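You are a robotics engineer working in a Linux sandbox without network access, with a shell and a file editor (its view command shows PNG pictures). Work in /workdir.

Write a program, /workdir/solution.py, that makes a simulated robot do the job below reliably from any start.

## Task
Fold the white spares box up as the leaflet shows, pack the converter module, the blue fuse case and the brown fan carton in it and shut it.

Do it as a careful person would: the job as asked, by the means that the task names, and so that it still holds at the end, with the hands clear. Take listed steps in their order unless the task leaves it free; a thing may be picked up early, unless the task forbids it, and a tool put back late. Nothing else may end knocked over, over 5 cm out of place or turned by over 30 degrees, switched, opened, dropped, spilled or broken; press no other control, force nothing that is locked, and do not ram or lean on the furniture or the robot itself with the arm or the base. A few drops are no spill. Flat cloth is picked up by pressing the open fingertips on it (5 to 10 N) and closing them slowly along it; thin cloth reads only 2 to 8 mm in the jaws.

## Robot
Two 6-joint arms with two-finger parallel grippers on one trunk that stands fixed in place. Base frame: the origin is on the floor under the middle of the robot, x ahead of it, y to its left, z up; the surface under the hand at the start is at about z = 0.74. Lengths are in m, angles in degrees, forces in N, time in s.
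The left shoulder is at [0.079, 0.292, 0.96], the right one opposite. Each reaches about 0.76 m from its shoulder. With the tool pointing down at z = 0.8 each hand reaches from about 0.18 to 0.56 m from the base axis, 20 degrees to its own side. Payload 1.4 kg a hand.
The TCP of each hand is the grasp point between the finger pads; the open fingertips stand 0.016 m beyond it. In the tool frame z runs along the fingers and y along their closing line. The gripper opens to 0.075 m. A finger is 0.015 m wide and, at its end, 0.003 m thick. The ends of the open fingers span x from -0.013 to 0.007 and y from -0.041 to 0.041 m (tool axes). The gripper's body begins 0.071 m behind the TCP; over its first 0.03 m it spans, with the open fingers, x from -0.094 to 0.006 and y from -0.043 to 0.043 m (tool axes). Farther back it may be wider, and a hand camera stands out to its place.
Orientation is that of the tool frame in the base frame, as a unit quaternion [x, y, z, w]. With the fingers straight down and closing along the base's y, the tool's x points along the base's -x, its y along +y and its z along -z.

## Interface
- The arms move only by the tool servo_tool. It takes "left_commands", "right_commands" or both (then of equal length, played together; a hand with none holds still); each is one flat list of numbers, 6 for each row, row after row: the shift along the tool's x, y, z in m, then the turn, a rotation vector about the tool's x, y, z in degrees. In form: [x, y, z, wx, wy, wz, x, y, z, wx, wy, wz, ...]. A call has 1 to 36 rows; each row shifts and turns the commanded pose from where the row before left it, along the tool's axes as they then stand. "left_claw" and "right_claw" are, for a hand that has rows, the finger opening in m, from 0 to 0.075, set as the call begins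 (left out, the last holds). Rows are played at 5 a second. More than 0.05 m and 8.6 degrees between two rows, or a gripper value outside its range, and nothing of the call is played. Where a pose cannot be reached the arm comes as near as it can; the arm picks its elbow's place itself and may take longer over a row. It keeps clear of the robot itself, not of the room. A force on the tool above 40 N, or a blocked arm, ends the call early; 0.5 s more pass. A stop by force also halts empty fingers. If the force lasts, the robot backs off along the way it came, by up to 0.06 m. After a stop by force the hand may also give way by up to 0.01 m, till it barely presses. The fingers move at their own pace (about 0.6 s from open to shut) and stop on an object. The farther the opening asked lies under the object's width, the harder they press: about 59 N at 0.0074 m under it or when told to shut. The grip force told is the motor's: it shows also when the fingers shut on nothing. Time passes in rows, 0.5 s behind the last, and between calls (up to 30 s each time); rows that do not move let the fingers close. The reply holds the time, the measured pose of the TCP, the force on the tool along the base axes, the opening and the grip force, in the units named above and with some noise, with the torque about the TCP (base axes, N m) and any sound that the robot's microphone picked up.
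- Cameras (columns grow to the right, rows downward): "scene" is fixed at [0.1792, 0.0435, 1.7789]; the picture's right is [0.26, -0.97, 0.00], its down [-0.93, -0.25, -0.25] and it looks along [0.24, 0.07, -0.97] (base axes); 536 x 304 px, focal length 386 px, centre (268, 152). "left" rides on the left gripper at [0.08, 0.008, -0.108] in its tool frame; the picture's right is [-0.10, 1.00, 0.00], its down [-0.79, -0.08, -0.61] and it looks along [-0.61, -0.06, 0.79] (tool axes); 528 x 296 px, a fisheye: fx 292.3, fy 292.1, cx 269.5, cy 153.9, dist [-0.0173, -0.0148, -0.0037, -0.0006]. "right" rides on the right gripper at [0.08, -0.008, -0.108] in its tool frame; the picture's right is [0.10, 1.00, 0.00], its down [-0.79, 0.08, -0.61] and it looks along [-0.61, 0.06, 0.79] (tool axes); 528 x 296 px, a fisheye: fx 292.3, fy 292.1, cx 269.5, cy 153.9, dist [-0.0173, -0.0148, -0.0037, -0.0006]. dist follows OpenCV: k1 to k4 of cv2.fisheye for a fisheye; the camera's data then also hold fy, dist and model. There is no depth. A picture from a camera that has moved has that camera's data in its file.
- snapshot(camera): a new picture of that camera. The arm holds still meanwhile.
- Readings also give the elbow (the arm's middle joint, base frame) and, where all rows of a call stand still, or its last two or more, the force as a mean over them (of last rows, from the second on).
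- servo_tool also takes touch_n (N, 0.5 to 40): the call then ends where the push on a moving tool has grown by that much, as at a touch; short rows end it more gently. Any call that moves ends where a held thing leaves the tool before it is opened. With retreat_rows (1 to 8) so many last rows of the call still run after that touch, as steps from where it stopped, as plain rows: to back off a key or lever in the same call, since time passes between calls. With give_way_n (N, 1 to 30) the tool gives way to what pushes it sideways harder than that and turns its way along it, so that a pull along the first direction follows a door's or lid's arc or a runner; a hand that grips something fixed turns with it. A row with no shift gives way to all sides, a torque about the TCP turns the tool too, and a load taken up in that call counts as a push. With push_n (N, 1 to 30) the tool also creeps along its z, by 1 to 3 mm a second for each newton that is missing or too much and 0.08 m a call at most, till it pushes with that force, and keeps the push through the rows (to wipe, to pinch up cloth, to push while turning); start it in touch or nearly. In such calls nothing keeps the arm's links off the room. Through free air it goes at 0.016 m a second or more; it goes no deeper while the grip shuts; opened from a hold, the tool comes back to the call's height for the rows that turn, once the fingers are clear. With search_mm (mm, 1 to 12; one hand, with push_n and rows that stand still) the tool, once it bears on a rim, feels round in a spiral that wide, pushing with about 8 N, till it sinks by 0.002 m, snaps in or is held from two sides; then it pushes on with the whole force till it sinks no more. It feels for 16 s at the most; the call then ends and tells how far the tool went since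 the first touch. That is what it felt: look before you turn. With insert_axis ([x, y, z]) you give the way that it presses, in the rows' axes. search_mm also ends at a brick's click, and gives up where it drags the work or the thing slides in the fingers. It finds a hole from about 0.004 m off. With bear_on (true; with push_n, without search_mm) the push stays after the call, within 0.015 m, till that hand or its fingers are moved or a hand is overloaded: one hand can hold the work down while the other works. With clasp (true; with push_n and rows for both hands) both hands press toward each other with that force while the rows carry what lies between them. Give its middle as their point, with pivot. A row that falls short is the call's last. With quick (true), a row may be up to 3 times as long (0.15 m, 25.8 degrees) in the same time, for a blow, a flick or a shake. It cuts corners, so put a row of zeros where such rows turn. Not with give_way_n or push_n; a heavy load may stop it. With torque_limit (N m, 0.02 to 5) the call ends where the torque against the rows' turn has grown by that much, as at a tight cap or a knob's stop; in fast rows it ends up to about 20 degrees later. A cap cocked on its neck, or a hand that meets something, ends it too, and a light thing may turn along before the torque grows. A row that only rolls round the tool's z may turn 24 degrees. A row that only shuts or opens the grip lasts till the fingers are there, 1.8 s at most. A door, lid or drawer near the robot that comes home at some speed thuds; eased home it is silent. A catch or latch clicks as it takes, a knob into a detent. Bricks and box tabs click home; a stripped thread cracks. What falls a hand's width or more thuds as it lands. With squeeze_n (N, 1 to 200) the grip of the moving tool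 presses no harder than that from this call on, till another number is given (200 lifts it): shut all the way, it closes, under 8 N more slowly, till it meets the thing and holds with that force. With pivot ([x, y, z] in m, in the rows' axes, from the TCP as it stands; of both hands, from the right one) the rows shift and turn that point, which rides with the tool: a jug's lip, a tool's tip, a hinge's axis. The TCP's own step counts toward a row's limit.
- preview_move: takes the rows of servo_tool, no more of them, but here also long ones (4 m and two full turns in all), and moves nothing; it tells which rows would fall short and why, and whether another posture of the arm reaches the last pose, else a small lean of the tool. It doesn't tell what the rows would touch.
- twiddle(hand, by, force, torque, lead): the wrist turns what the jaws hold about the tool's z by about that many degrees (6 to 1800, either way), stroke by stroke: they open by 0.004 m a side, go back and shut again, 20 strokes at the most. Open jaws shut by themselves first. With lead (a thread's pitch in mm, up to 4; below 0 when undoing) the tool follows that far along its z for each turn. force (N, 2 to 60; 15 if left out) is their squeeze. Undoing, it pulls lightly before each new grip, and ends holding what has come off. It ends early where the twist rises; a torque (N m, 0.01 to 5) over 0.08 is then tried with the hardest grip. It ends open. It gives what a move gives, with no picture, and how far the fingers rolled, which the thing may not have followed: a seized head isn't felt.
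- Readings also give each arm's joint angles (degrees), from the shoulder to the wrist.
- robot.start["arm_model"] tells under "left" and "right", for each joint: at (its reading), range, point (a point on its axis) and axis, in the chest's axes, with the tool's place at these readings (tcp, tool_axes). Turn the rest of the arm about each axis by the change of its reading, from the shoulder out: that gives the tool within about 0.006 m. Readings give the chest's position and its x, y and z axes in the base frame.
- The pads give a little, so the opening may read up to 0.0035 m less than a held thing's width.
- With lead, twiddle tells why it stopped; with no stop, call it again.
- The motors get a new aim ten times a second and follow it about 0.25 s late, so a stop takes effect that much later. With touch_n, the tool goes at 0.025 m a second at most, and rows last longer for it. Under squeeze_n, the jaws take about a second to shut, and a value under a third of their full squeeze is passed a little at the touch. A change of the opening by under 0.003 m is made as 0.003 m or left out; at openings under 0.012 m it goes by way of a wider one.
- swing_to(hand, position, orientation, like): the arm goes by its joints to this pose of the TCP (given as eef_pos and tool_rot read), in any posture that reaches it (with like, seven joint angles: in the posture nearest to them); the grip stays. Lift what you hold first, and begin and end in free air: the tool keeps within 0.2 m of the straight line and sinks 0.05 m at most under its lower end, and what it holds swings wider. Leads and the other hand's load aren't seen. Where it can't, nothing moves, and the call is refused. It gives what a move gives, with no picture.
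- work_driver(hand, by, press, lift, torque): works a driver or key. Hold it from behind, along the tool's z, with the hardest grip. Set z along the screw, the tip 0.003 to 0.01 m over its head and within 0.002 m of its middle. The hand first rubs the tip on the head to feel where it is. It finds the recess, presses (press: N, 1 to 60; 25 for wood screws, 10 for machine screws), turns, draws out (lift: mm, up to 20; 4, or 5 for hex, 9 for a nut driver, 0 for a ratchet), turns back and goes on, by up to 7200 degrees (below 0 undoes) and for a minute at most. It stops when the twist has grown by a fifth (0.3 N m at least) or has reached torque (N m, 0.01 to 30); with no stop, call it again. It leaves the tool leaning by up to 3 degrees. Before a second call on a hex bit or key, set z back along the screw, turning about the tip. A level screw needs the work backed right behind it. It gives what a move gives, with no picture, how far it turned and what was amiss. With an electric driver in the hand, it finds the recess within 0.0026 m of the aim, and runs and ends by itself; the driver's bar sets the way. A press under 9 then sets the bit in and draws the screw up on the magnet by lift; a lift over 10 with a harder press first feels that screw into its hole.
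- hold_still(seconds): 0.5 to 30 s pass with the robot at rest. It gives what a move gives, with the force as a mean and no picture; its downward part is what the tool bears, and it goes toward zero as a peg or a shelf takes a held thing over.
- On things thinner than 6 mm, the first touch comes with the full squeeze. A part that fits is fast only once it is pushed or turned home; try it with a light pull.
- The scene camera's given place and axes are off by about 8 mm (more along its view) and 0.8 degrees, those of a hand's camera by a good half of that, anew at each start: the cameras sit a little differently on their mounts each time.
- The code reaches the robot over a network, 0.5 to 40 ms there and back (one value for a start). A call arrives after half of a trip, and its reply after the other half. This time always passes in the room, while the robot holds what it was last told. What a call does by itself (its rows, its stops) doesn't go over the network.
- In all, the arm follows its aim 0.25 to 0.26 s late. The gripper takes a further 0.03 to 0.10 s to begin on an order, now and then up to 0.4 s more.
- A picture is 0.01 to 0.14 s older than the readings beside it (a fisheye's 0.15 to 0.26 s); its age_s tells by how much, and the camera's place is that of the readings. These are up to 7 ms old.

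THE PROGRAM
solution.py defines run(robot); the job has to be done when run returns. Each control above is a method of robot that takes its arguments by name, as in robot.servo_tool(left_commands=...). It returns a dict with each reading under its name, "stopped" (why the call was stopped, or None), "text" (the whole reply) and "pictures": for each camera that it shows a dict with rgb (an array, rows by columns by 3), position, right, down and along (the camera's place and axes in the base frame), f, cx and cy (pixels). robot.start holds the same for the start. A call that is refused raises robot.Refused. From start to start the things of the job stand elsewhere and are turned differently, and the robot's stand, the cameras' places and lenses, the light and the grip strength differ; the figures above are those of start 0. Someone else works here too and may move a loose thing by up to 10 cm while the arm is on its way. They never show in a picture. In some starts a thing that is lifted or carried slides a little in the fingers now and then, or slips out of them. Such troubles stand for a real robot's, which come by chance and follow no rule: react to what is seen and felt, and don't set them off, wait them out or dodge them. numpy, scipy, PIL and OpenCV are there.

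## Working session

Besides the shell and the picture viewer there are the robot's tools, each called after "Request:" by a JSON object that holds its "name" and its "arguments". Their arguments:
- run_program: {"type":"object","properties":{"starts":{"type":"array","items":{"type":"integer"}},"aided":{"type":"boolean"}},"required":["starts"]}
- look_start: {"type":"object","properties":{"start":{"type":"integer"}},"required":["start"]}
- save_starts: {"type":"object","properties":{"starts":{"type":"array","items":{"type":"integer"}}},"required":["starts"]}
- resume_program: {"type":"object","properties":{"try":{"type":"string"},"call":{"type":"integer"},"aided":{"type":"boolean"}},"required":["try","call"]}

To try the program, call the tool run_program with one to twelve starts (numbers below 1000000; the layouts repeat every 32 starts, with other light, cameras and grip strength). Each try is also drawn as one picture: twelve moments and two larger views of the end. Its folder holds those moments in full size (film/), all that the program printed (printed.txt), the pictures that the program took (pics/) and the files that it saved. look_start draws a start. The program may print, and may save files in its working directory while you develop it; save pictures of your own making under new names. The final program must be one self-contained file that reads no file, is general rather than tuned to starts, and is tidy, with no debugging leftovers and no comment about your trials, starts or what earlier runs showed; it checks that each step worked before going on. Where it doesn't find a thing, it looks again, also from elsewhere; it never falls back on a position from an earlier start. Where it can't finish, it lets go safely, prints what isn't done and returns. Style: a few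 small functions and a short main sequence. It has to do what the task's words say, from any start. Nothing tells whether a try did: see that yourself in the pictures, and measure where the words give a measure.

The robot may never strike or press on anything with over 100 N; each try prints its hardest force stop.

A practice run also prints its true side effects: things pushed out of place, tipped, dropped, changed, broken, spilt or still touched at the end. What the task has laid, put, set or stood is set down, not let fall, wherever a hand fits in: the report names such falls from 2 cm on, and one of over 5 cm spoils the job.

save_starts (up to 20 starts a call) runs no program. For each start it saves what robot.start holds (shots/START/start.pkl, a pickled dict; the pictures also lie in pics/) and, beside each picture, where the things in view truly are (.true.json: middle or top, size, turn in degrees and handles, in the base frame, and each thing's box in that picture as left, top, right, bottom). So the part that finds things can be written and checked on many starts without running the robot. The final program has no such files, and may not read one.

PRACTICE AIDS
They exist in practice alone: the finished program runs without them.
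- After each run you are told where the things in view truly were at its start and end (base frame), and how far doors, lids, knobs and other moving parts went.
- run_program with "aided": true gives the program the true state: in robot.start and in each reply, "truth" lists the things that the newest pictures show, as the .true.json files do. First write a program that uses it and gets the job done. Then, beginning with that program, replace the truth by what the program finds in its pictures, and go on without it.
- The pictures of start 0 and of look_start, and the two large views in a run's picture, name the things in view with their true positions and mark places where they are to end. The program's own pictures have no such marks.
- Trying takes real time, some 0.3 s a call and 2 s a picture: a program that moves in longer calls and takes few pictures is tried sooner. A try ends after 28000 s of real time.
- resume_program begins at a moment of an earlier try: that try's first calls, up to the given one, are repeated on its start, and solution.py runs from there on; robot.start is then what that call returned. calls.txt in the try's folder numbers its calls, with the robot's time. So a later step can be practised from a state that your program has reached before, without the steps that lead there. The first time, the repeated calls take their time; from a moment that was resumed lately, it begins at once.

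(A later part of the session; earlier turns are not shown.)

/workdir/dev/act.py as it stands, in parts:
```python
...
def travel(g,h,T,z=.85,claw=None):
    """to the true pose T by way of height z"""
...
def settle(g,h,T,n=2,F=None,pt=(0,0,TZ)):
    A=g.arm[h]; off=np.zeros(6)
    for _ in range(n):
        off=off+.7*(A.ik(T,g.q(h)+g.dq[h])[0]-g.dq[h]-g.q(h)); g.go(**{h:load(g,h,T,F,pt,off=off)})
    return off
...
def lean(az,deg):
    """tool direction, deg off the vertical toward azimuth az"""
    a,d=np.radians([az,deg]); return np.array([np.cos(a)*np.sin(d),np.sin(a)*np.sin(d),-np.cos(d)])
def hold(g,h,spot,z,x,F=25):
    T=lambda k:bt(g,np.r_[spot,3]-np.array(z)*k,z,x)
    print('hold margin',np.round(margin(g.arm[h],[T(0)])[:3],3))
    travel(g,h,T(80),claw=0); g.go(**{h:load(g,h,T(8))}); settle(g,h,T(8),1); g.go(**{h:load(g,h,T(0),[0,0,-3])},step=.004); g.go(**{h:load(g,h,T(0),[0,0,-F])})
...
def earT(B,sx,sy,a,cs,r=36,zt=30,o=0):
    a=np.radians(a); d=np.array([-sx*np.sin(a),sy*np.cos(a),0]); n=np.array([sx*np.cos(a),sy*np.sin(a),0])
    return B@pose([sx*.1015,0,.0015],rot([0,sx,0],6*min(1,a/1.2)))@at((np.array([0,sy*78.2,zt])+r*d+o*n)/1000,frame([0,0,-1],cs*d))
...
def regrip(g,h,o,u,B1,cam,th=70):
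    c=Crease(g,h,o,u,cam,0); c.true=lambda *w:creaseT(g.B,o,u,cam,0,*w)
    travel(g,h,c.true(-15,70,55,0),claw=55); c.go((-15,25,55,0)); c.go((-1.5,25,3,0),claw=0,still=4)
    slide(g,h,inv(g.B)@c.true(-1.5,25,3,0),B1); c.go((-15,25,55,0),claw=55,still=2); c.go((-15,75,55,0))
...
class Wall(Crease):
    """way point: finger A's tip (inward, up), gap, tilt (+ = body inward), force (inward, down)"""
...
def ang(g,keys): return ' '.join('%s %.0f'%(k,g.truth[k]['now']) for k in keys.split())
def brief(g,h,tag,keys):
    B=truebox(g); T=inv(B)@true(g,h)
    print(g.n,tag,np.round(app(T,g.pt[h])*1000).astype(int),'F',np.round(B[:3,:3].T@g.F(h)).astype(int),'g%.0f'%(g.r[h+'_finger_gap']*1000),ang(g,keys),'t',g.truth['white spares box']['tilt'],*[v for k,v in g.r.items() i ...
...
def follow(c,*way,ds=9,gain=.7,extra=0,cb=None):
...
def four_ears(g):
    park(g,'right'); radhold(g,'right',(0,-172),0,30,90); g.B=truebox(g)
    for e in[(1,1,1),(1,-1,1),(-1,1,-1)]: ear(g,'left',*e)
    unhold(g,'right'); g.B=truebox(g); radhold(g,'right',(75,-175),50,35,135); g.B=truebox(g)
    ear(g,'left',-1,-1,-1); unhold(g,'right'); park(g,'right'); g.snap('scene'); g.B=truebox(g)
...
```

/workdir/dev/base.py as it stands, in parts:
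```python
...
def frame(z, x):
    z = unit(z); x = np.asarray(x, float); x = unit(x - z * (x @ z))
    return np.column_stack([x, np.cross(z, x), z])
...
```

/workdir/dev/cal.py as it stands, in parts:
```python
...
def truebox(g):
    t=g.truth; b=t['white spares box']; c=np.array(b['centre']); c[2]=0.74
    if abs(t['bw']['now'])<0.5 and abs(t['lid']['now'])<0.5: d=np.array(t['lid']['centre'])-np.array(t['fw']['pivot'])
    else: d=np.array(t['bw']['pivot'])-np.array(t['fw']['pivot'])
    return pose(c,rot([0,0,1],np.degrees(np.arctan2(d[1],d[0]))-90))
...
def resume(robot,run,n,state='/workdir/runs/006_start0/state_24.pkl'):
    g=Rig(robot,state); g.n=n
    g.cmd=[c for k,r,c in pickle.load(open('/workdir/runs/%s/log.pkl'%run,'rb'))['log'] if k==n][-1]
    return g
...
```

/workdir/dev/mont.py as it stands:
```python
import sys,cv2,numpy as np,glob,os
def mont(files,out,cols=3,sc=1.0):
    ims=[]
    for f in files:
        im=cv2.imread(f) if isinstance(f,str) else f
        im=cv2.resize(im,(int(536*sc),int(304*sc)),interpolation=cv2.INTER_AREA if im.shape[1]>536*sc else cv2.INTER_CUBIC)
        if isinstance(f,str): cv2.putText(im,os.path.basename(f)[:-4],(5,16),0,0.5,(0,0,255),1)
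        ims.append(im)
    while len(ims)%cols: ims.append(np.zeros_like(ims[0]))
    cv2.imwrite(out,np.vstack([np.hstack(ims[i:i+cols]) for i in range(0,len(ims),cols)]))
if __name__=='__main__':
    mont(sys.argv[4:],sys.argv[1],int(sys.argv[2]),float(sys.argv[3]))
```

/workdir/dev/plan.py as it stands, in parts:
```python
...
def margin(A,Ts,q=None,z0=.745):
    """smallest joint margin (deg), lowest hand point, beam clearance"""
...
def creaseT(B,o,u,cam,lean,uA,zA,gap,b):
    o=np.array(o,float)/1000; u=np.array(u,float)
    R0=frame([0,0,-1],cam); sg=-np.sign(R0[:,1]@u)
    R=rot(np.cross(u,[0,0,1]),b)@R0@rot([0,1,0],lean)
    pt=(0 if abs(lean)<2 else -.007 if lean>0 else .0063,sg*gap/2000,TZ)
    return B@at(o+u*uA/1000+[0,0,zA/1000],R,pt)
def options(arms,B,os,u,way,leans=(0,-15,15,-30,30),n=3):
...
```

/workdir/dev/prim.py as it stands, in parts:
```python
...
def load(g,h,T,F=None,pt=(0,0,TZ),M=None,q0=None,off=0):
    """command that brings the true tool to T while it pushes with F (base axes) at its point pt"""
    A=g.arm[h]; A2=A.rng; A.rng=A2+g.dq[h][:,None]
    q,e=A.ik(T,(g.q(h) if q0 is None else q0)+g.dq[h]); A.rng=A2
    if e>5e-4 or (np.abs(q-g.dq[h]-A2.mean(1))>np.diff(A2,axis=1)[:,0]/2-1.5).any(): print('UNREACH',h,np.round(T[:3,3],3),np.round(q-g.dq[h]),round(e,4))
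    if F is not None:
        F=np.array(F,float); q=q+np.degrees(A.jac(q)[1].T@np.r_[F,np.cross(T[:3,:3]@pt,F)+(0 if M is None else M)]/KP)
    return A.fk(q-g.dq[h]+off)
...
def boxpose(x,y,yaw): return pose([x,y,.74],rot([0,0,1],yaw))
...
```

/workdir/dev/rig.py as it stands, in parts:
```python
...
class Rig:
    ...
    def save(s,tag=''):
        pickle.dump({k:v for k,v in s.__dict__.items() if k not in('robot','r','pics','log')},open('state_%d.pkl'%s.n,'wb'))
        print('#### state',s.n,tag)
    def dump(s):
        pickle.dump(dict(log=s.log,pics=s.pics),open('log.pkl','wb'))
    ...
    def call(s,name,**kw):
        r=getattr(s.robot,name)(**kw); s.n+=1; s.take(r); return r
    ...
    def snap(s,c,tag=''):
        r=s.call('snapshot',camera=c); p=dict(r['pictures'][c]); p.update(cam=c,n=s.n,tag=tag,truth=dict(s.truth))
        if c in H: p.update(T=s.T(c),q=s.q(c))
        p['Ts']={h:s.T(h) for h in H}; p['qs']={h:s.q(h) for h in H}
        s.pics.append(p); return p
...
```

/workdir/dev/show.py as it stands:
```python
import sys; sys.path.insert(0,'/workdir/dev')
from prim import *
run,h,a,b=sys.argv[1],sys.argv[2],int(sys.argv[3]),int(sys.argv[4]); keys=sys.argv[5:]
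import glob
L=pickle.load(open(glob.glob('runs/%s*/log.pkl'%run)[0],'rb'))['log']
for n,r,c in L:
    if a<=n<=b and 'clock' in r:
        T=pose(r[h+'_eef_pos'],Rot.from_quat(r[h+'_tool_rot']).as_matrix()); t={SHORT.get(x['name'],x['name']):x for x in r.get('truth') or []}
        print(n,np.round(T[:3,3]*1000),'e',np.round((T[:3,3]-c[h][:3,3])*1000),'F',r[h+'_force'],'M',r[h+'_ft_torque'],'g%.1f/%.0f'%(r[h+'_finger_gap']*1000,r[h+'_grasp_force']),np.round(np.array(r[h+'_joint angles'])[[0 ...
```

View /workdir/v/leaf.png

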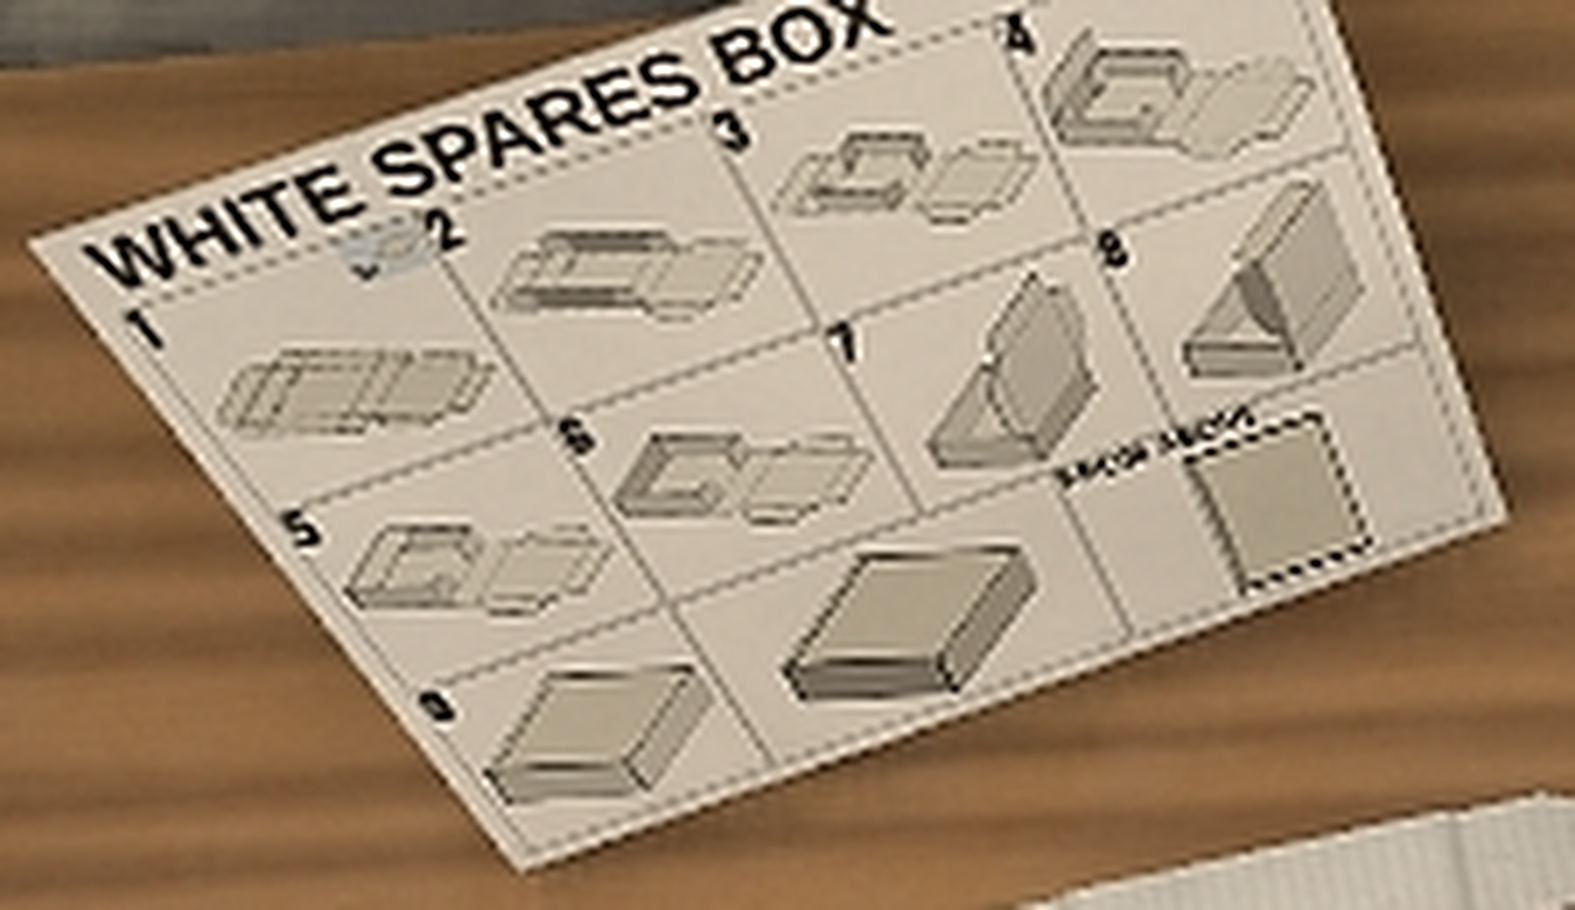

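View /workdir/runs/039_start0/pics/522_right.png

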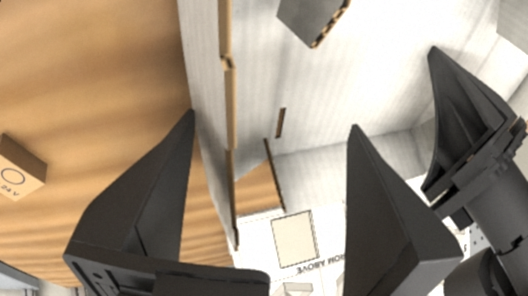

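```bash
cd /workdir
cat > /tmp/s1.py <<'E'
import sys; sys.path.insert(0,'/workdir/dev')
from act import *
S0=pickle.load(open('/workdir/runs/028_start0/state_175.pkl','rb')); arms=S0['arm']
def AB(i,z,gap,b): 
    t=np.radians(b); return (-(i+gap*np.cos(t)),z-gap*np.sin(t),gap,b)
for x,y,yaw in[(.40,.15,0),(.40,.15,-15),(.40,.22,0),(.40,.22,-15),(.46,.15,0),(.46,.15,-15),(.36,.15,0)]:
    print(x,y,yaw)
    way=[AB(-70,12,75,-58),AB(-3,36,75,-58),AB(-3,34,45,-30),AB(-3,22,30,0),AB(-3,15,9,0)]
    for r in options(arms,boxpose(x,y,yaw),[(-10,-81.5,0)],(0,-1,0),way,leans=(0,-10,10,-20,20,-30,30),n=30):
        if r[1]=='right' and r[5]>2: print('   ',r)
E
python3 /tmp/s1.py
```

```text
0.4 0.15 0
    (23.0, 'right', (-10, -81.5, 0), [-1, 0, 0], -10, 30, 47, 106, [47, 63, 56, 55, 97, 46])
    (21.0, 'right', (-10, -81.5, 0), [-1, 0, 0], -20, 44, 45, 86, [50, 55, 71, 40, 105, 48])
    (19.0, 'right', (-10, -81.5, 0), [-1, 0, 0], -30, 30, 42, 70, [53, 50, 83, 28, 113, 49])
    (np.float64(5.4), 'right', (-10, -81.5, 0), [-1, 0, 0], 0, 5, 48, 123, [45, 75, 33, 72, 90, 45])
0.4 0.15 -15
    (23.0, 'right', (-10, -81.5, 0), [-1, 0, 0], -10, 30, 47, 45, [49, 60, 62, 54, 99, 63])
    (np.float64(20.3), 'right', (-10, -81.5, 0), [-1, 0, 0], 0, 20, 48, 58, [46, 66, 51, 63, 90, 61])
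    (np.float64(11.9), 'right', (-10, -81.5, 0), [-1, 0, 0], -20, 27, 45, 31, [52, 55, 71, 46, 108, 66])
    (np.float64(7.6), 'right', (-10, -81.5, 0), [1, 0, 0], 0, 8, 48, 43, [55, 56, 71, 53, 90, -110])
    (np.float64(-6.4), 'right', (-10, -81.5, 0), [-1, 0, 0], -30, 18, 42, 21, [56, 52, 78, 39, 118, 68])
    (np.float64(-8.4), 'right', (-10, -81.5, 0), [1, 0, 0], 10, 11, 39, 23, [58, 54, 77, 47, 100, -107])
    (np.float64(-27.5), 'right', (-10, -81.5, 0), [1, 0, 0], 20, 14, 30, 3, [62, 54, 81, 40, 109, -104])
    (np.float64(-44.4), 'right', (-10, -81.5, 0), [1, 0, 0], 30, 15, 19, -14, [65, 55, 84, 35, 119, -102])
0.4 0.22 0
    (19.0, 'right', (-10, -81.5, 0), [-1, 0, 0], -30, 35, 42, 70, [57, 64, 55, 44, 115, 53])
0.4 0.22 -15
    (np.float64(-0.7), 'right', (-10, -81.5, 0), [1, 0, 0], 10, 15, 39, 26, [62, 72, 41, 65, 100, -103])
    (np.float64(-2.7), 'right', (-10, -81.5, 0), [-1, 0, 0], -30, 22, 42, 21, [60, 70, 43, 59, 119, 73])
    (np.float64(-20.0), 'right', (-10, -81.5, 0), [1, 0, 0], 20, 18, 30, 6, [65, 70, 48, 59, 110, -100])
    (np.float64(-36.7), 'right', (-10, -81.5, 0), [1, 0, 0], 30, 20, 19, -11, [68, 71, 51, 54, 120, -98])
0.46 0.15 0
    (21.0, 'right', (-10, -81.5, 0), [-1, 0, 0], -20, 34, 45, 146, [45, 66, 49, 50, 104, 43])
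    (19.0, 'right', (-10, -81.5, 0), [-1, 0, 0], -30, 41, 42, 130, [47, 58, 68, 33, 112, 43])
0.46 0.15 -15
    (21.0, 'right', (-10, -81.5, 0), [-1, 0, 0], -20, 29, 45, 91, [47, 66, 50, 54, 108, 60])
    (19.0, 'right', (-10, -81.5, 0), [-1, 0, 0], -30, 27, 42, 75, [50, 60, 62, 44, 117, 62])
    (np.float64(3.3), 'right', (-10, -81.5, 0), [1, 0, 0], 20, 7, 30, 40, [55, 60, 69, 44, 109, -111])
    (np.float64(3.0), 'right', (-10, -81.5, 0), [1, 0, 0], 10, 5, 39, 66, [52, 62, 61, 53, 99, -113])
    (np.float64(-18.3), 'right', (-10, -81.5, 0), [1, 0, 0], 30, 9, 19, 19, [58, 60, 74, 37, 119, -109])
0.36 0.15 0
    (np.float64(23.9), 'right', (-10, -81.5, 0), [-1, 0, 0], 0, 24, 48, 83, [48, 63, 56, 61, 90, 48])
    (23.0, 'right', (-10, -81.5, 0), [-1, 0, 0], -10, 36, 47, 66, [50, 56, 69, 48, 98, 50])
    (21.0, 'right', (-10, -81.5, 0), [-1, 0, 0], -20, 37, 45, 46, [53, 50, 81, 37, 106, 52])
    (np.float64(7.0), 'right', (-10, -81.5, 0), [-1, 0, 0], -30, 23, 42, 30, [57, 46, 91, 26, 115, 53])
    (np.float64(3.5), 'right', (-10, -81.5, 0), [-1, 0, 0], 10, 6, 39, 97, [46, 74, 37, 76, 83, 46])
```

```bash
cd /workdir; cat >> dev/act.py <<'E'
class Roll(Wall):
    """way point: finger B's tip (inward, up), gap, tilt (+ = body inward), force (inward, down)"""
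    def true(s,i,z,gap,b,*F):
        t=np.radians(b); return creaseT(s.g.B,s.o*1000,s.u,s.cam,s.lean,-(i+gap*np.cos(t)),z-gap*np.sin(t),gap,b)
    def T(s,i,z,gap,b,Fi=0,Fd=0):
        g=s.g; sg=np.sign(frame([0,0,-1],s.cam)[:,1]@s.u); pt=(0,sg*gap/2000,TZ); g.pt={s.h:pt}
        return load(g,s.h,s.true(i,z,gap,b),g.B[:3,:3]@(-s.u*Fi-[0,0,Fd]),pt,off=getattr(s,'off',0))
def polar(r,a,o=0): 
    a=np.radians(a); return (-r*np.cos(a)-o*np.sin(a),1.5+r*np.sin(a)-o*np.cos(a))
E
cat > solution.py <<'E'
import sys; sys.path.insert(0,'/workdir/dev')
from act import *
def run(robot):
    g=resume(robot,'039_start0',432)
    try: main(g)
    finally: g.dump()
def main(g):
    g.snap('scene'); g.B=truebox(g); h='right'
    c=Roll(g,h,(-10,-81.5,0),(0,-1,0),(-1,0,0),-20); cb=lambda w:brief(g,h,np.round(w[:2]),K)
    travel(g,h,c.true(-80,70,75,-55),claw=75); c.go((-80,18,75,-55)); c.off=settle(g,h,c.true(-80,18,75,-55),1); c.w=(-80,18,75,-55)
    follow(c,*[(*polar(53,a,-17),75,-55) for a in(0,15,30,45)],cb=cb)
    g.call('hold_still',seconds=15)
    follow(c,(*polar(53,25,-17),75,-55),(-75,35,75,-55),(-75,12,75,-55),cb=cb); g.save()
    follow(c,*[(*polar(40,a,3),75,-55) for a in(20,35,50,65,78,88)],cb=cb); g.snap(h); g.save()
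    follow(c,(-3,38,52,-50),(-3,36,42,-35),(-3,30,38,-15),(-3,24,32,-5),(-3,18,20,0),cb=cb); g.snap(h); g.save()
    c.go((-3,18,10,0),claw=0,still=3); brief(g,h,'shut',K); g.snap(h); g.save()
E
```

```text
(no output)
```

Request:
{"name": "resume_program", "arguments": {"try": "039_start0", "call": 432, "aided": true}}

```text
start 0: the program ran to its end; ended at 1010 s after 51 calls; force stops 0; side effects: sp box is still touched; picture: runs/040_start0/film.png
truly, at the start (base frame, m): white spares box middle [0.415, 0.133, 0.741], turned -5.0 degrees; converter module middle [0.571, -0.081, 0.749], turned -130.0 degrees; white spares box inside top [0.415, 0.135, 0.743], turned -5.0 degrees; blue fuse case middle [0.406, -0.308, 0.749], turned -120.0 degrees; brown fan carton middle [0.434, -0.145, 0.749], turned 18.0 degrees; white spares box left side middle [0.287, 0.144, 0.741], turned to 0.0 degrees (shut 90.0, open 0.0); white spares box back wall middle [0.424, 0.241, 0.741], turned to -0.0 degrees (shut 90.0, open 0.0); white spares box left back ear middle [0.297, 0.251, 0.741], turned to 0.0 degrees (shut 90.0, open 0.0); white spares box front wall middle [0.406, 0.025, 0.741], turned to -0.0 degrees (shut 90.0, open 0.0); white spares box left front ear middle [0.278, 0.037, 0.741], turned to -0.0 degrees (shut 90.0, open 0.0); white spares box wall top middle [0.403, -0.005, 0.741], turned to -0.0 degrees (shut 90.0, open 0.0); white spares box right side middle [0.543, 0.122, 0.741], turned to 0.0 degrees (shut 90.0, open 0.0); white spares box lid middle [0.433, 0.344, 0.741], turned to 0.0 degrees (shut 90.0, open 0.0); white spares box left lid wing middle [0.317, 0.357, 0.741], turned to 0.0 degrees (shut 90.0, open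 0.0); white spares box right back ear middle [0.552, 0.229, 0.741], turned to 0.0 degrees (shut 90.0, open 0.0); white spares box inner wall middle [0.4, -0.034, 0.741], turned to -0.0 degrees (shut 90.0, open 0.0)
truly, at the end (base frame, m): white spares box middle [0.399, 0.147, 0.741], turned 0.0 degrees; converter module middle [0.571, -0.081, 0.749], turned -130.0 degrees; white spares box inside top [0.399, 0.149, 0.743], turned 0.0 degrees; blue fuse case middle [0.406, -0.308, 0.749], turned -120.0 degrees; brown fan carton middle [0.434, -0.145, 0.749], turned 18.0 degrees; white spares box front wall middle [0.399, 0.039, 0.741], turned to -0.0 degrees (shut 90.0, open 0.0); white spares box left front ear middle [0.323, 0.061, 0.77], turned to 75.3 degrees (shut 90.0, open 0.0); white spares box wall top middle [0.399, 0.009, 0.742], turned to 3.9 degrees (shut 90.0, open 0.0); white spares box back wall middle [0.399, 0.255, 0.741], turned to 0.1 degrees (shut 90.0, open 0.0); white spares box inner wall middle [0.399, -0.01, 0.763], turned to 50.2 degrees (shut 90.0, open 0.0); white spares box left back ear middle [0.323, 0.233, 0.77], turned to 74.5 degrees (shut 90.0, open 0.0); white spares box right front ear middle [0.477, 0.056, 0.771], turned to 65.1 degrees (shut 90.0, open 0.0); white spares box right back ear middle [0.475, 0.234, 0.771], turned to 71.5 degrees (shut 90.0, open 0.0); white spares box left side middle [0.295, 0.147, 0.768], turned to 84.8 degrees (shut 90.0, open 0.0); white spares box right side middle [0.503, 0.147, 0.768], turned to 84.3 degrees (shut 90.0, open 0.0); white spares box lid middle [0.398, 0.358, 0.742], turned to -0.1 degrees (shut 90.0, open 0.0)
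truly, parts that move: white spares box left side turns from 90 (shut) to 0 (open) degrees: 0 at the start, 0 to 90.9 on the way, 84.8 at the end; white spares box back wall turns from 90 (shut) to 0 (open) degrees: -0 at the start, -1.3 to 0.5 on the way, 0.1 at the end; white spares box left back ear turns from 90 (shut) to 0 (open) degrees: 0 at the start, -1 to 127.2 on the way, 74.5 at the end; white spares box front wall turns from 90 (shut) to 0 (open) degrees: -0 at the start, -1.8 to 6 on the way, -0 at the end; white spares box left front ear turns from 90 (shut) to 0 (open) degrees: -0 at the start, -0.9 to 128.3 on the way, 75.3 at the end; white spares box wall top turns from 90 (shut) to 0 (open) degrees: -0 at the start, -0.1 to 20.4 on the way, 3.9 at the end; white spares box right side turns from 90 (shut) to 0 (open) degrees: 0 at the start, 0 to 89.1 on the way, 84.3 at the end; white spares box lid turns from 90 (shut) to 0 (open) degrees: 0 at the start, -0.2 to 0 on the way, -0.1 at the end
440 [-53.  18.] [  -4 -143   15] F [ 0 -3  2] g75 fw 1 wt 7 iw 80 sL 85 sR 84 efL 75 efR 65 t 0
442 [-47.  32.] [  -3 -128   35] F [-1 -2  2] g75 fw 2 wt 10 iw 101 sL 85 sR 84 efL 75 efR 65 t 0
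444 [-37.  43.] [  -4 -121   43] F [-1 -2 -1] g75 fw 6 wt 11 iw 103 sL 85 sR 84 efL 75 efR 65 t 0
446 [-25.  51.] [  -8 -104   54] F [-1  0 -1] g75 fw 0 wt 6 iw 78 sL 85 sR 84 efL 75 efR 65 t 0
449 [-41.  39.] [  -2 -123   44] F [-3  0  1] g75 fw 0 wt 6 iw 73 sL 85 sR 84 efL 75 efR 65 t 0
453 [-75.  35.] [  -5 -157   35] F [0 1 0] g75 fw -0 wt 3 iw 49 sL 85 sR 84 efL 75 efR 65 t 0
456 [-75.  12.] [  -4 -159   14] F [0 0 4] g75 fw -0 wt 0 iw 30 sL 85 sR 84 efL 75 efR 65 t 0
#### state 456 
461 [-39.  12.] [  -4 -122   12] F [1 0 1] g75 fw -0 wt 1 iw 34 sL 85 sR 84 efL 75 efR 65 t 0
463 [-34.  22.] [  -6 -117   21] F [-1 -1  0] g75 fw -0 wt 3 iw 44 sL 85 sR 84 efL 75 efR 65 t 0
464 [-28.  30.] [  -8 -114   27] F [-1 -1 -3] g75 fw -0 wt 4 iw 50 sL 85 sR 84 efL 75 efR 65 t 0
465 [-20.  36.] [  -4 -103   37] F [0 0 0] g75 fw -0 wt 4 iw 50 sL 85 sR 84 efL 75 efR 65 t 0
466 [-11.  40.] [ -6 -95  40] F [0 0 0] g75 fw -0 wt 4 iw 50 sL 85 sR 84 efL 75 efR 65 t 0
467 [-4. 41.] [ -4 -88  45] F [ 0 -1  0] g75 fw -0 wt 4 iw 50 sL 85 sR 84 efL 75 efR 65 t 0
#### state 468 
470 [-3. 38.] [ -4 -87  41] F [-2 -2  2] g52 fw -0 wt 4 iw 50 sL 85 sR 84 efL 75 efR 65 t 0
473 [-3. 36.] [ -4 -85  40] F [-1 -2  0] g42 fw -0 wt 4 iw 50 sL 85 sR 84 efL 75 efR 65 t 0
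477 [-3. 30.] [ -4 -85  33] F [-2 -2  0] g39 fw -0 wt 4 iw 50 sL 85 sR 84 efL 75 efR 65 t 0
479 [-3. 24.] [ -5 -85  27] F [ 0 -2  0] g32 fw -0 wt 4 iw 50 sL 85 sR 84 efL 75 efR 65 t 0
480 [-3. 18.] [ -4 -84  21] F [-1 -1  0] g20 fw -0 wt 4 iw 50 sL 85 sR 84 efL 75 efR 65 t 0
#### state 481 
482 shut [ -7 -84  15] F [2 2 0] g0 fw -0 wt 4 iw 50 sL 85 sR 84 efL 75 efR 65 t 0
#### state 483
```

```bash
cd /workdir
cat > solution.py <<'E'
import sys; sys.path.insert(0,'/workdir/dev')
from act import *
def run(robot):
    g=resume(robot,'039_start0',432)
    try: main(g)
    finally: g.dump()
def main(g):
    g.snap('scene'); g.B=truebox(g); h='right'
    c=Wall(g,h,(-10,-81.5,0),(0,-1,0),(-1,0,0),-20); cb=lambda w:brief(g,h,np.round(w[:2]),K)
    def P(a,p):
        r=np.radians; return (-59*np.cos(r(a))-28*np.cos(r(p))-2*np.sin(r(p)),1.5+59*np.sin(r(a))+28*np.sin(r(p)),3,p-90)
    travel(g,h,c.true(-40,85,50,-15),claw=50); c.go((-32,25,50,-15)); c.off=settle(g,h,c.true(-32,25,50,-15),1)
    c.go(P(0,75),claw=0,still=4); brief(g,h,'pinch',K); c.w=P(0,75)
    follow(c,*[P(a,75+a*.7) for a in(15,30,45)],cb=cb)
    g.call('hold_still',seconds=15); c.off=0; c.go(P(25,95)); c.go((-20,60,60,0),claw=60,still=2); c.go((-20,115,75,0),claw=75); brief(g,h,'free',K)
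    c=Roll(g,h,(-10,-81.5,0),(0,-1,0),(-1,0,0),-20)
    c.go((-100,90,75,-30),(-85,40,75,-55),(-80,14,75,-55)); c.off=settle(g,h,c.true(-80,14,75,-55),1); c.w=(-80,14,75,-55); g.save()
    follow(c,*[(*polar(40,a,3),75,-55) for a in(20,35,50,65,78,88)],cb=cb); g.snap(h); g.save()
    follow(c,(-3,38,52,-50),(-3,36,42,-35),(-3,30,38,-15),(-3,24,32,-5),(-3,18,20,0),cb=cb); g.snap(h); g.save()
    c.go((-3,18,10,0),claw=0,still=3); brief(g,h,'shut',K); g.snap(h); g.save()
E
```

```text
(no output)
```

Request:
{"name": "resume_program", "arguments": {"try": "039_start0", "call": 432, "aided": true}}

```text
start 0: the program ran to its end; ended at 1007 s after 45 calls; force stops 0; side effects: sp box is still touched; sp box front is still touched; sp box roll is still touched; sp box inner is still touched; picture: runs/041_start0/film.png
truly, at the start (base frame, m): white spares box middle [0.415, 0.133, 0.741], turned -5.0 degrees; converter module middle [0.571, -0.081, 0.749], turned -130.0 degrees; white spares box inside top [0.415, 0.135, 0.743], turned -5.0 degrees; blue fuse case middle [0.406, -0.308, 0.749], turned -120.0 degrees; brown fan carton middle [0.434, -0.145, 0.749], turned 18.0 degrees; white spares box left side middle [0.287, 0.144, 0.741], turned to 0.0 degrees (shut 90.0, open 0.0); white spares box back wall middle [0.424, 0.241, 0.741], turned to -0.0 degrees (shut 90.0, open 0.0); white spares box left back ear middle [0.297, 0.251, 0.741], turned to 0.0 degrees (shut 90.0, open 0.0); white spares box front wall middle [0.406, 0.025, 0.741], turned to -0.0 degrees (shut 90.0, open 0.0); white spares box left front ear middle [0.278, 0.037, 0.741], turned to -0.0 degrees (shut 90.0, open 0.0); white spares box wall top middle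 [0.403, -0.005, 0.741], turned to -0.0 degrees (shut 90.0, open 0.0); white spares box right side middle [0.543, 0.122, 0.741], turned to 0.0 degrees (shut 90.0, open 0.0); white spares box lid middle [0.433, 0.344, 0.741], turned to 0.0 degrees (shut 90.0, open 0.0); white spares box left lid wing middle [0.317, 0.357, 0.741], turned to 0.0 degrees (shut 90.0, open 0.0); white spares box right back ear middle [0.552, 0.229, 0.741], turned to 0.0 degrees (shut 90.0, open 0.0); white spares box inner wall middle [0.4, -0.034, 0.741], turned to -0.0 degrees (shut 90.0, open 0.0)
truly, at the end (base frame, m): white spares box middle [0.399, 0.147, 0.741], turned 0.0 degrees; converter module middle [0.571, -0.081, 0.749], turned -130.0 degrees; white spares box inside top [0.399, 0.148, 0.743], turned 0.0 degrees; blue fuse case middle [0.406, -0.308, 0.749], turned -120.0 degrees; brown fan carton middle [0.434, -0.145, 0.749], turned 18.0 degrees; white spares box wall top middle [0.4, 0.066, 0.798], turned to 8.3 degrees (shut 90.0, open 0.0); white spares box inner wall middle [0.399, 0.089, 0.788], turned to 112.3 degrees (shut 90.0, open 0.0); white spares box front wall middle [0.4, 0.065, 0.768], turned to 90.5 degrees (shut 90.0, open 0.0); white spares box back wall middle [0.399, 0.255, 0.741], turned to 0.1 degrees (shut 90.0, open 0.0); white spares box left front ear middle [0.323, 0.068, 0.772], turned to 90.4 degrees (shut 90.0, open 0.0); white spares box left back ear middle [0.322, 0.232, 0.772], turned to 74.5 degrees (shut 90.0, open 0.0); white spares box right front ear middle [0.476, 0.069, 0.772], turned to 90.4 degrees (shut 90.0, open 0.0); white spares box right back ear middle [0.476, 0.235, 0.771], turned to 71.5 degrees (shut 90.0, open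 0.0); white spares box left side middle [0.294, 0.146, 0.768], turned to 82.0 degrees (shut 90.0, open 0.0); white spares box right side middle [0.504, 0.147, 0.768], turned to 82.1 degrees (shut 90.0, open 0.0); white spares box lid middle [0.398, 0.358, 0.742], turned to -0.1 degrees (shut 90.0, open 0.0)
truly, parts that move: white spares box left side turns from 90 (shut) to 0 (open) degrees: 0 at the start, 0 to 84.9 on the way, 82 at the end; white spares box back wall turns from 90 (shut) to 0 (open) degrees: -0 at the start, -0 to 2.9 on the way, 0.1 at the end; white spares box left back ear turns from 90 (shut) to 0 (open) degrees: 0 at the start, 0 to 74.5 on the way, 74.5 at the end; white spares box front wall turns from 90 (shut) to 0 (open) degrees: -0 at the start, -0 to 91.8 on the way, 90.5 at the end; white spares box left front ear turns from 90 (shut) to 0 (open) degrees: -0 at the start, -0 to 97.1 on the way, 90.4 at the end; white spares box wall top turns from 90 (shut) to 0 (open) degrees: -0 at the start, -0 to 8.3 on the way, 8.3 at the end; white spares box right side turns from 90 (shut) to 0 (open) degrees: 0 at the start, 0 to 84.4 on the way, 82.1 at the end; white spares box lid turns from 90 (shut) to 0 (open) degrees: 0 at the start, -0.1 to 0 on the way, -0.1 at the end
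438 pinch [  -4 -144   26] F [ 2  3 -2] g2 fw 6 wt 5 iw 63 sL 85 sR 84 efL 75 efR 65 t 0
440 [-61.  45.] [  -6 -138   41] F [-2  0 -5] g2 fw 19 wt 6 iw 59 sL 85 sR 84 efL 75 efR 65 t 0
442 [-50.  59.] [  -8 -131   57] F [-2 -2 -5] g2 fw 30 wt 6 iw 57 sL 84 sR 79 efL 76 efR 68 t 2
444 [-36.  70.] [ -10 -120   70] F [-5 -3 -7] g2 fw 43 wt 6 iw 54 sL 81 sR 76 efL 78 efR 72 t 3
448 free [  -5 -103  111] F [ 0  0 -2] g75 fw 22 wt 6 iw 59 sL 81 sR 76 efL 76 efR 73 t 0
#### state 450 
455 [-39.  12.] [  -4 -123   11] F [-2 -3  2] g75 fw 24 wt 6 iw 60 sL 81 sR 76 efL 76 efR 73 t 0
457 [-34.  22.] [  -5 -119   18] F [ 0 -1 -3] g75 fw 30 wt 6 iw 60 sL 81 sR 76 efL 76 efR 73 t 0
458 [-28.  30.] [  -5 -116   24] F [ 0 -1 -2] g75 fw 37 wt 6 iw 60 sL 81 sR 76 efL 76 efR 73 t 0
459 [-20.  36.] [  -5 -112   29] F [-1 -3 -2] g75 fw 43 wt 6 iw 60 sL 81 sR 76 efL 77 efR 73 t 0
460 [-11.  40.] [  -5 -102   34] F [-1 -6  0] g75 fw 57 wt 6 iw 60 sL 78 sR 75 efL 80 efR 78 t 0
461 [-4. 41.] [ -5 -89  41] F [-1 -5 -3] g75 fw 76 wt 6 iw 60 sL 78 sR 75 efL 86 efR 85 t 0
#### state 462 
464 [-3. 38.] [ -2 -79  50] F [ 0 -3  0] g52 fw 92 wt 6 iw 60 sL 78 sR 75 efL 97 efR 96 t 0
467 [-3. 36.] [ -3 -80  45] F [ 2 -1  2] g42 fw 91 wt 6 iw 71 sL 78 sR 76 efL 91 efR 93 t 0
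471 [-3. 30.] [ -5 -80  46] F [-6 -8 13] g38 fw 91 wt 8 iw 85 sL 78 sR 78 efL 92 efR 94 t 0
473 [-3. 24.] [ -5 -81  45] F [-6 -5 20] g35 fw 90 wt 6 iw 100 sL 80 sR 80 efL 90 efR 92 t 0
474 [-3. 18.] [ -6 -78  42] F [-8 -7 23] g29 fw 90 wt 8 iw 107 sL 81 sR 81 efL 90 efR 91 t 0
#### state 475 
476 shut [ -5 -77  42] F [-8 -5 26] g23 fw 90 wt 8 iw 112 sL 82 sR 82 efL 90 efR 90 t 0
#### state 477
```

```bash
cd /workdir; python3 dev/show.py 039 left 380 412 fw wt iw | awk '{printf "%s %s %s %s %s | ",$1,$(NF-2),$(NF-1),$NF,""; if(NR%3==0)print ""}'; echo; ls runs/03[3-7]*/printed.txt; grep -h "wt" runs/037_start0/printed.txt | head -30
```

```text
380 fw=-0.1 wt=0.6 iw=0.6  | 381 fw=-0.1 wt=0.7 iw=0.6  | 382 fw=-0.1 wt=0.7 iw=0.6  | 
383 fw=-0.2 wt=20.4 iw=18.9  | 384 fw=-0.2 wt=14.0 iw=21.6  | 385 fw=-0.1 wt=4.3 iw=7.5  | 
386 fw=-0.0 wt=4.3 iw=7.5  | 387 fw=-0.1 wt=4.3 iw=7.5  | 388 fw=-0.1 wt=4.3 iw=7.5  | 
389 fw=-0.1 wt=4.3 iw=7.5  | 390 fw=-0.1 wt=4.3 iw=7.5  | 391 fw=-0.1 wt=4.3 iw=7.5  | 
392 fw=-0.2 wt=4.3 iw=7.5  | 393 fw=-0.2 wt=4.3 iw=7.6  | 394 fw=-0.2 wt=16.9 iw=41.5  | 
395 fw=-0.3 wt=9.8 iw=47.3  | 396 fw=-0.3 wt=4.8 iw=24.3  | 397 fw=-0.2 wt=4.8 iw=24.3  | 
398 fw=-0.2 wt=4.8 iw=24.3  | 399 fw=-0.2 wt=4.8 iw=24.3  | 400 fw=-0.2 wt=4.8 iw=24.3  | 
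401 fw=-0.0 wt=4.8 iw=24.3  | 402 fw=-0.2 wt=4.8 iw=24.3  | 403 fw=-0.2 wt=4.9 iw=24.3  | 
404 fw=-0.2 wt=4.9 iw=24.4  | 405 fw=-0.2 wt=17.0 iw=82.6  | 406 fw=-0.3 wt=4.4 iw=123.3  | 
407 fw=-0.0 wt=11.3 iw=112.0  | 408 fw=-0.0 wt=7.0 iw=73.1  | 409 fw=-0.0 wt=7.0 iw=73.0  | 
410 fw=-0.0 wt=7.0 iw=73.0  | 411 fw=-0.0 wt=7.0 iw=73.0  | 412 fw=-0.0 wt=7.8 iw=75.3  | 

runs/033_start0/printed.txt
runs/034_start0/printed.txt
runs/035_start0/printed.txt
runs/036_start0/printed.txt
runs/037_start0/printed.txt
431 [-80.  56.] [  -1 -164   62] F [1 0 1] g75 fw 35 wt 7 iw 33 sL 67 sR 70 efL 76 efR 76 t 0
435 [-52.  56.] [  -4 -136   57] F [-1 -2 -1] g75 fw 35 wt 10 iw 38 sL 67 sR 70 efL 76 efR 76 t 0
439 [-20.  68.] [  -4 -103   70] F [-2 -3  2] g75 fw 57 wt 15 iw 52 sL 67 sR 70 efL 76 efR 76 t 0
442 [ 5. 74.] [ -5 -79  73] F [-2 -4  1] g75 fw 76 wt 16 iw 52 sL 65 sR 70 efL 83 efR 84 t 0
444 [20. 68.] [ -5 -61  71] F [-1 -3  2] g75 fw 90 wt 14 iw 48 sL 66 sR 71 efL 103 efR 99 t 0
446 [30. 54.] [ -5 -50  65] F [-1 -3  7] g75 fw 99 wt 16 iw 48 sL 69 sR 71 efL 119 efR 125 t 0
450 [32. 50.] [ -4 -48  61] F [-4 -8 11] g37 fw 100 wt 19 iw 50 sL 71 sR 70 efL 124 efR 126 t 0
452 [32. 38.] [ -5 -48  58] F [-10 -14  21] g37 fw 100 wt 20 iw 50 sL 72 sR 70 efL 126 efR 128 t 0
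454 [24. 26.] [ -5 -49  56] F [ -9 -12  24] g27 fw 100 wt 22 iw 50 sL 72 sR 71 efL 128 efR 129 t 0
456 [14. 17.] [  0 -54  54] F [-10  -9  26] g18 fw 101 wt 22 iw 51 sL 71 sR 71 efL 135 efR 136 t 0
457 [ 7. 14.] [  3 -54  51] F [-11  -6  25] g10 fw 108 wt 26 iw 46 sL 65 sR 66 efL 152 efR 154 t 0
458 shut [  4 -54  48] F [-10  -3  24] g0 fw 112 wt 30 iw 45 sL 60 sR 60 efL 154 efR 154 t 0
```

```bash
cd /workdir; python3 dev/mont.py v/m.png 2 1.3 runs/041_start0/pics/*right.png; ls runs/041_start0/pics
```

```text
488_scene.json
488_scene.png
489_scene.json
489_scene.png
518_right.json
518_right.png
532_right.json
532_right.png
534_right.json
534_right.png
```

View /workdir/v/m.png

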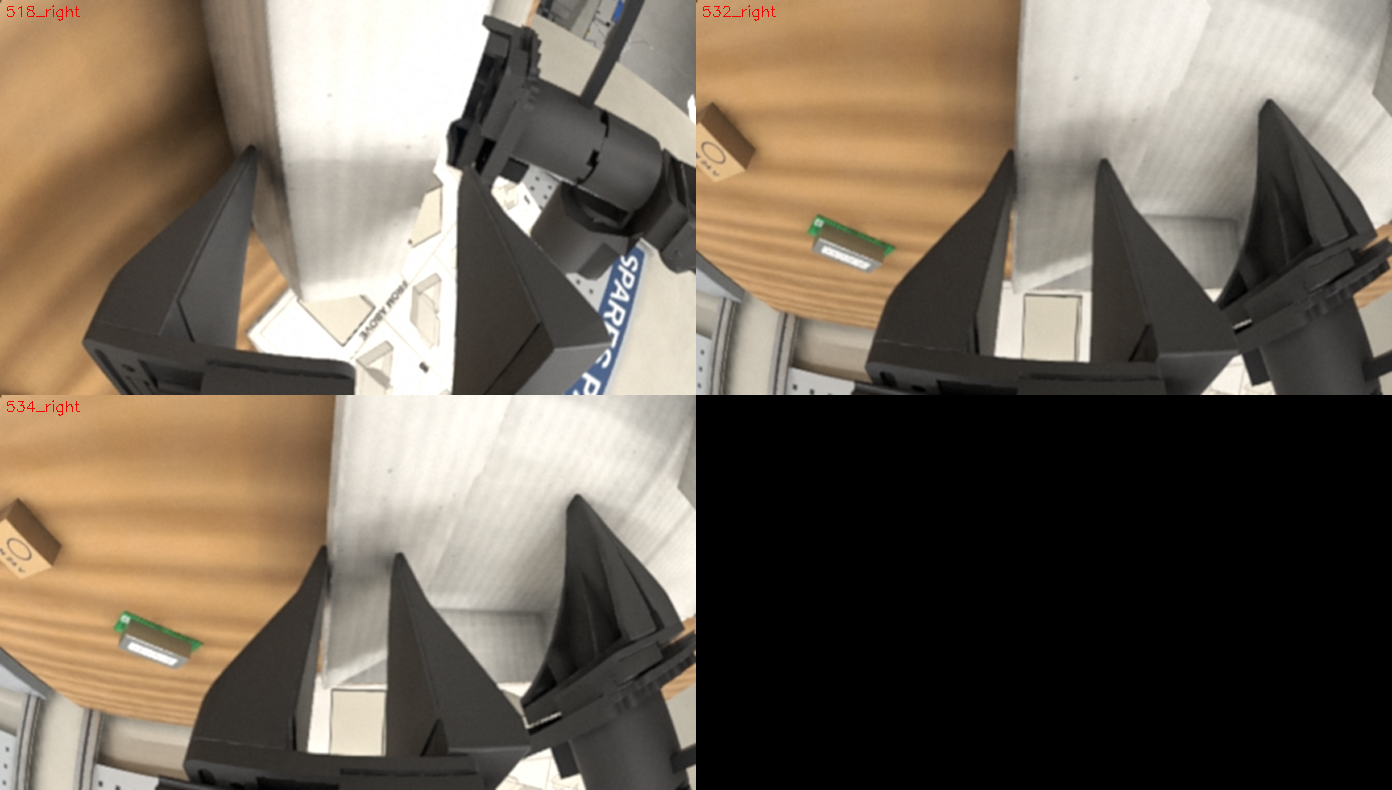

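```bash
cd /workdir
cat >> dev/act.py <<'E'
def ear(g,h,sx,sy,cs,top=142,hold=30,r=44,zt=33):
    key='e'+('f' if sy<0 else 'b')+('R' if sx>0 else 'L'); sk='s'+key[2]; P=lambda a,zt=zt,o=0:earT(g.B,sx,sy,a,cs,r,zt,o)
    m=margin(g.arm[h],[P(a) for a in(0,60,top)])
    travel(g,h,P(0,zt=75,o=12),claw=55); g.go(**{h:load(g,h,P(0,o=12))}); off=settle(g,h,P(0,o=12),1)
    g.go(**{h:load(g,h,P(0),off=off),h+'_claw':0},still=4); o=[g.r[h+'_finger_gap']]
    for a in (60,110,top):
        g.go(**{h:[load(g,h,P(b),off=off) for b in range(a-(45 if a<120 else 20),a+1,5)]}); o.append((a,g.truth[key]['now'],g.truth[sk]['now']))
    g.call("hold_still",seconds=hold); mx=g.truth[key]['now']
    g.go(**{h:[load(g,h,P(a)) for a in(top-15,top-30,95,88)]}); g.go(**{h:load(g,h,P(88)),h+'_claw':.03},still=2); g.go(**{h:load(g,h,P(88,zt=85))})
    print(g.n,key,'margin %.0f'%m[0],o,'max',mx,'rest',g.truth[key]['now'],sk,g.truth[sk]['now'])
E
cat > solution.py <<'E'
import sys; sys.path.insert(0,'/workdir/dev')
from act import *
def run(robot):
    g=resume(robot,'038_start0',279)
    try: main(g)
    finally: g.dump()
def main(g):
    g.snap('scene'); g.B=truebox(g); h='right'
    regrip(g,'left',(-101.5,0,0),(-1,0,0),boxpose(.39,.27,0),(0,1,0)); g.snap('scene'); g.B=truebox(g)
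    four_ears(g); g.save()
    regrip(g,'left',(-101.5,0,0),(-1,0,0),boxpose(.40,.16,0),(0,1,0)); g.snap('scene'); g.B=truebox(g)
    hold(g,'left',(-10,35),lean(-90,15),(-1,0,0),25); g.snap('scene'); g.B=truebox(g); print(ang(g,K)); g.save()
    c=Roll(g,h,(-10,-81.5,0),(0,-1,0),(-1,0,0),-20); cb=lambda w:brief(g,h,np.round(w[:2]),K)
    travel(g,h,c.true(-125,70,75,-15),claw=75); g.snap(h); c.go((-125,6,75,-15)); c.off=settle(g,h,c.true(-125,6,75,-15),1); c.go((-125,0,75,-15,0,3)); cb((0,0))
    c.go((-112,0,75,-15,0,3)); cb((0,0)); c.go((-112,0,75,-15,4,3)); cb((0,0))
    for a in(5,10,20,30,40):
        r=np.radians(a); c.go((*polar(111.8,a,1.5),75,-15,7*np.cos(r)+2*np.sin(r),7*np.sin(r)-2*np.cos(r))); cb((a,0))
    g.save()
E
```

```text
(no output)
```

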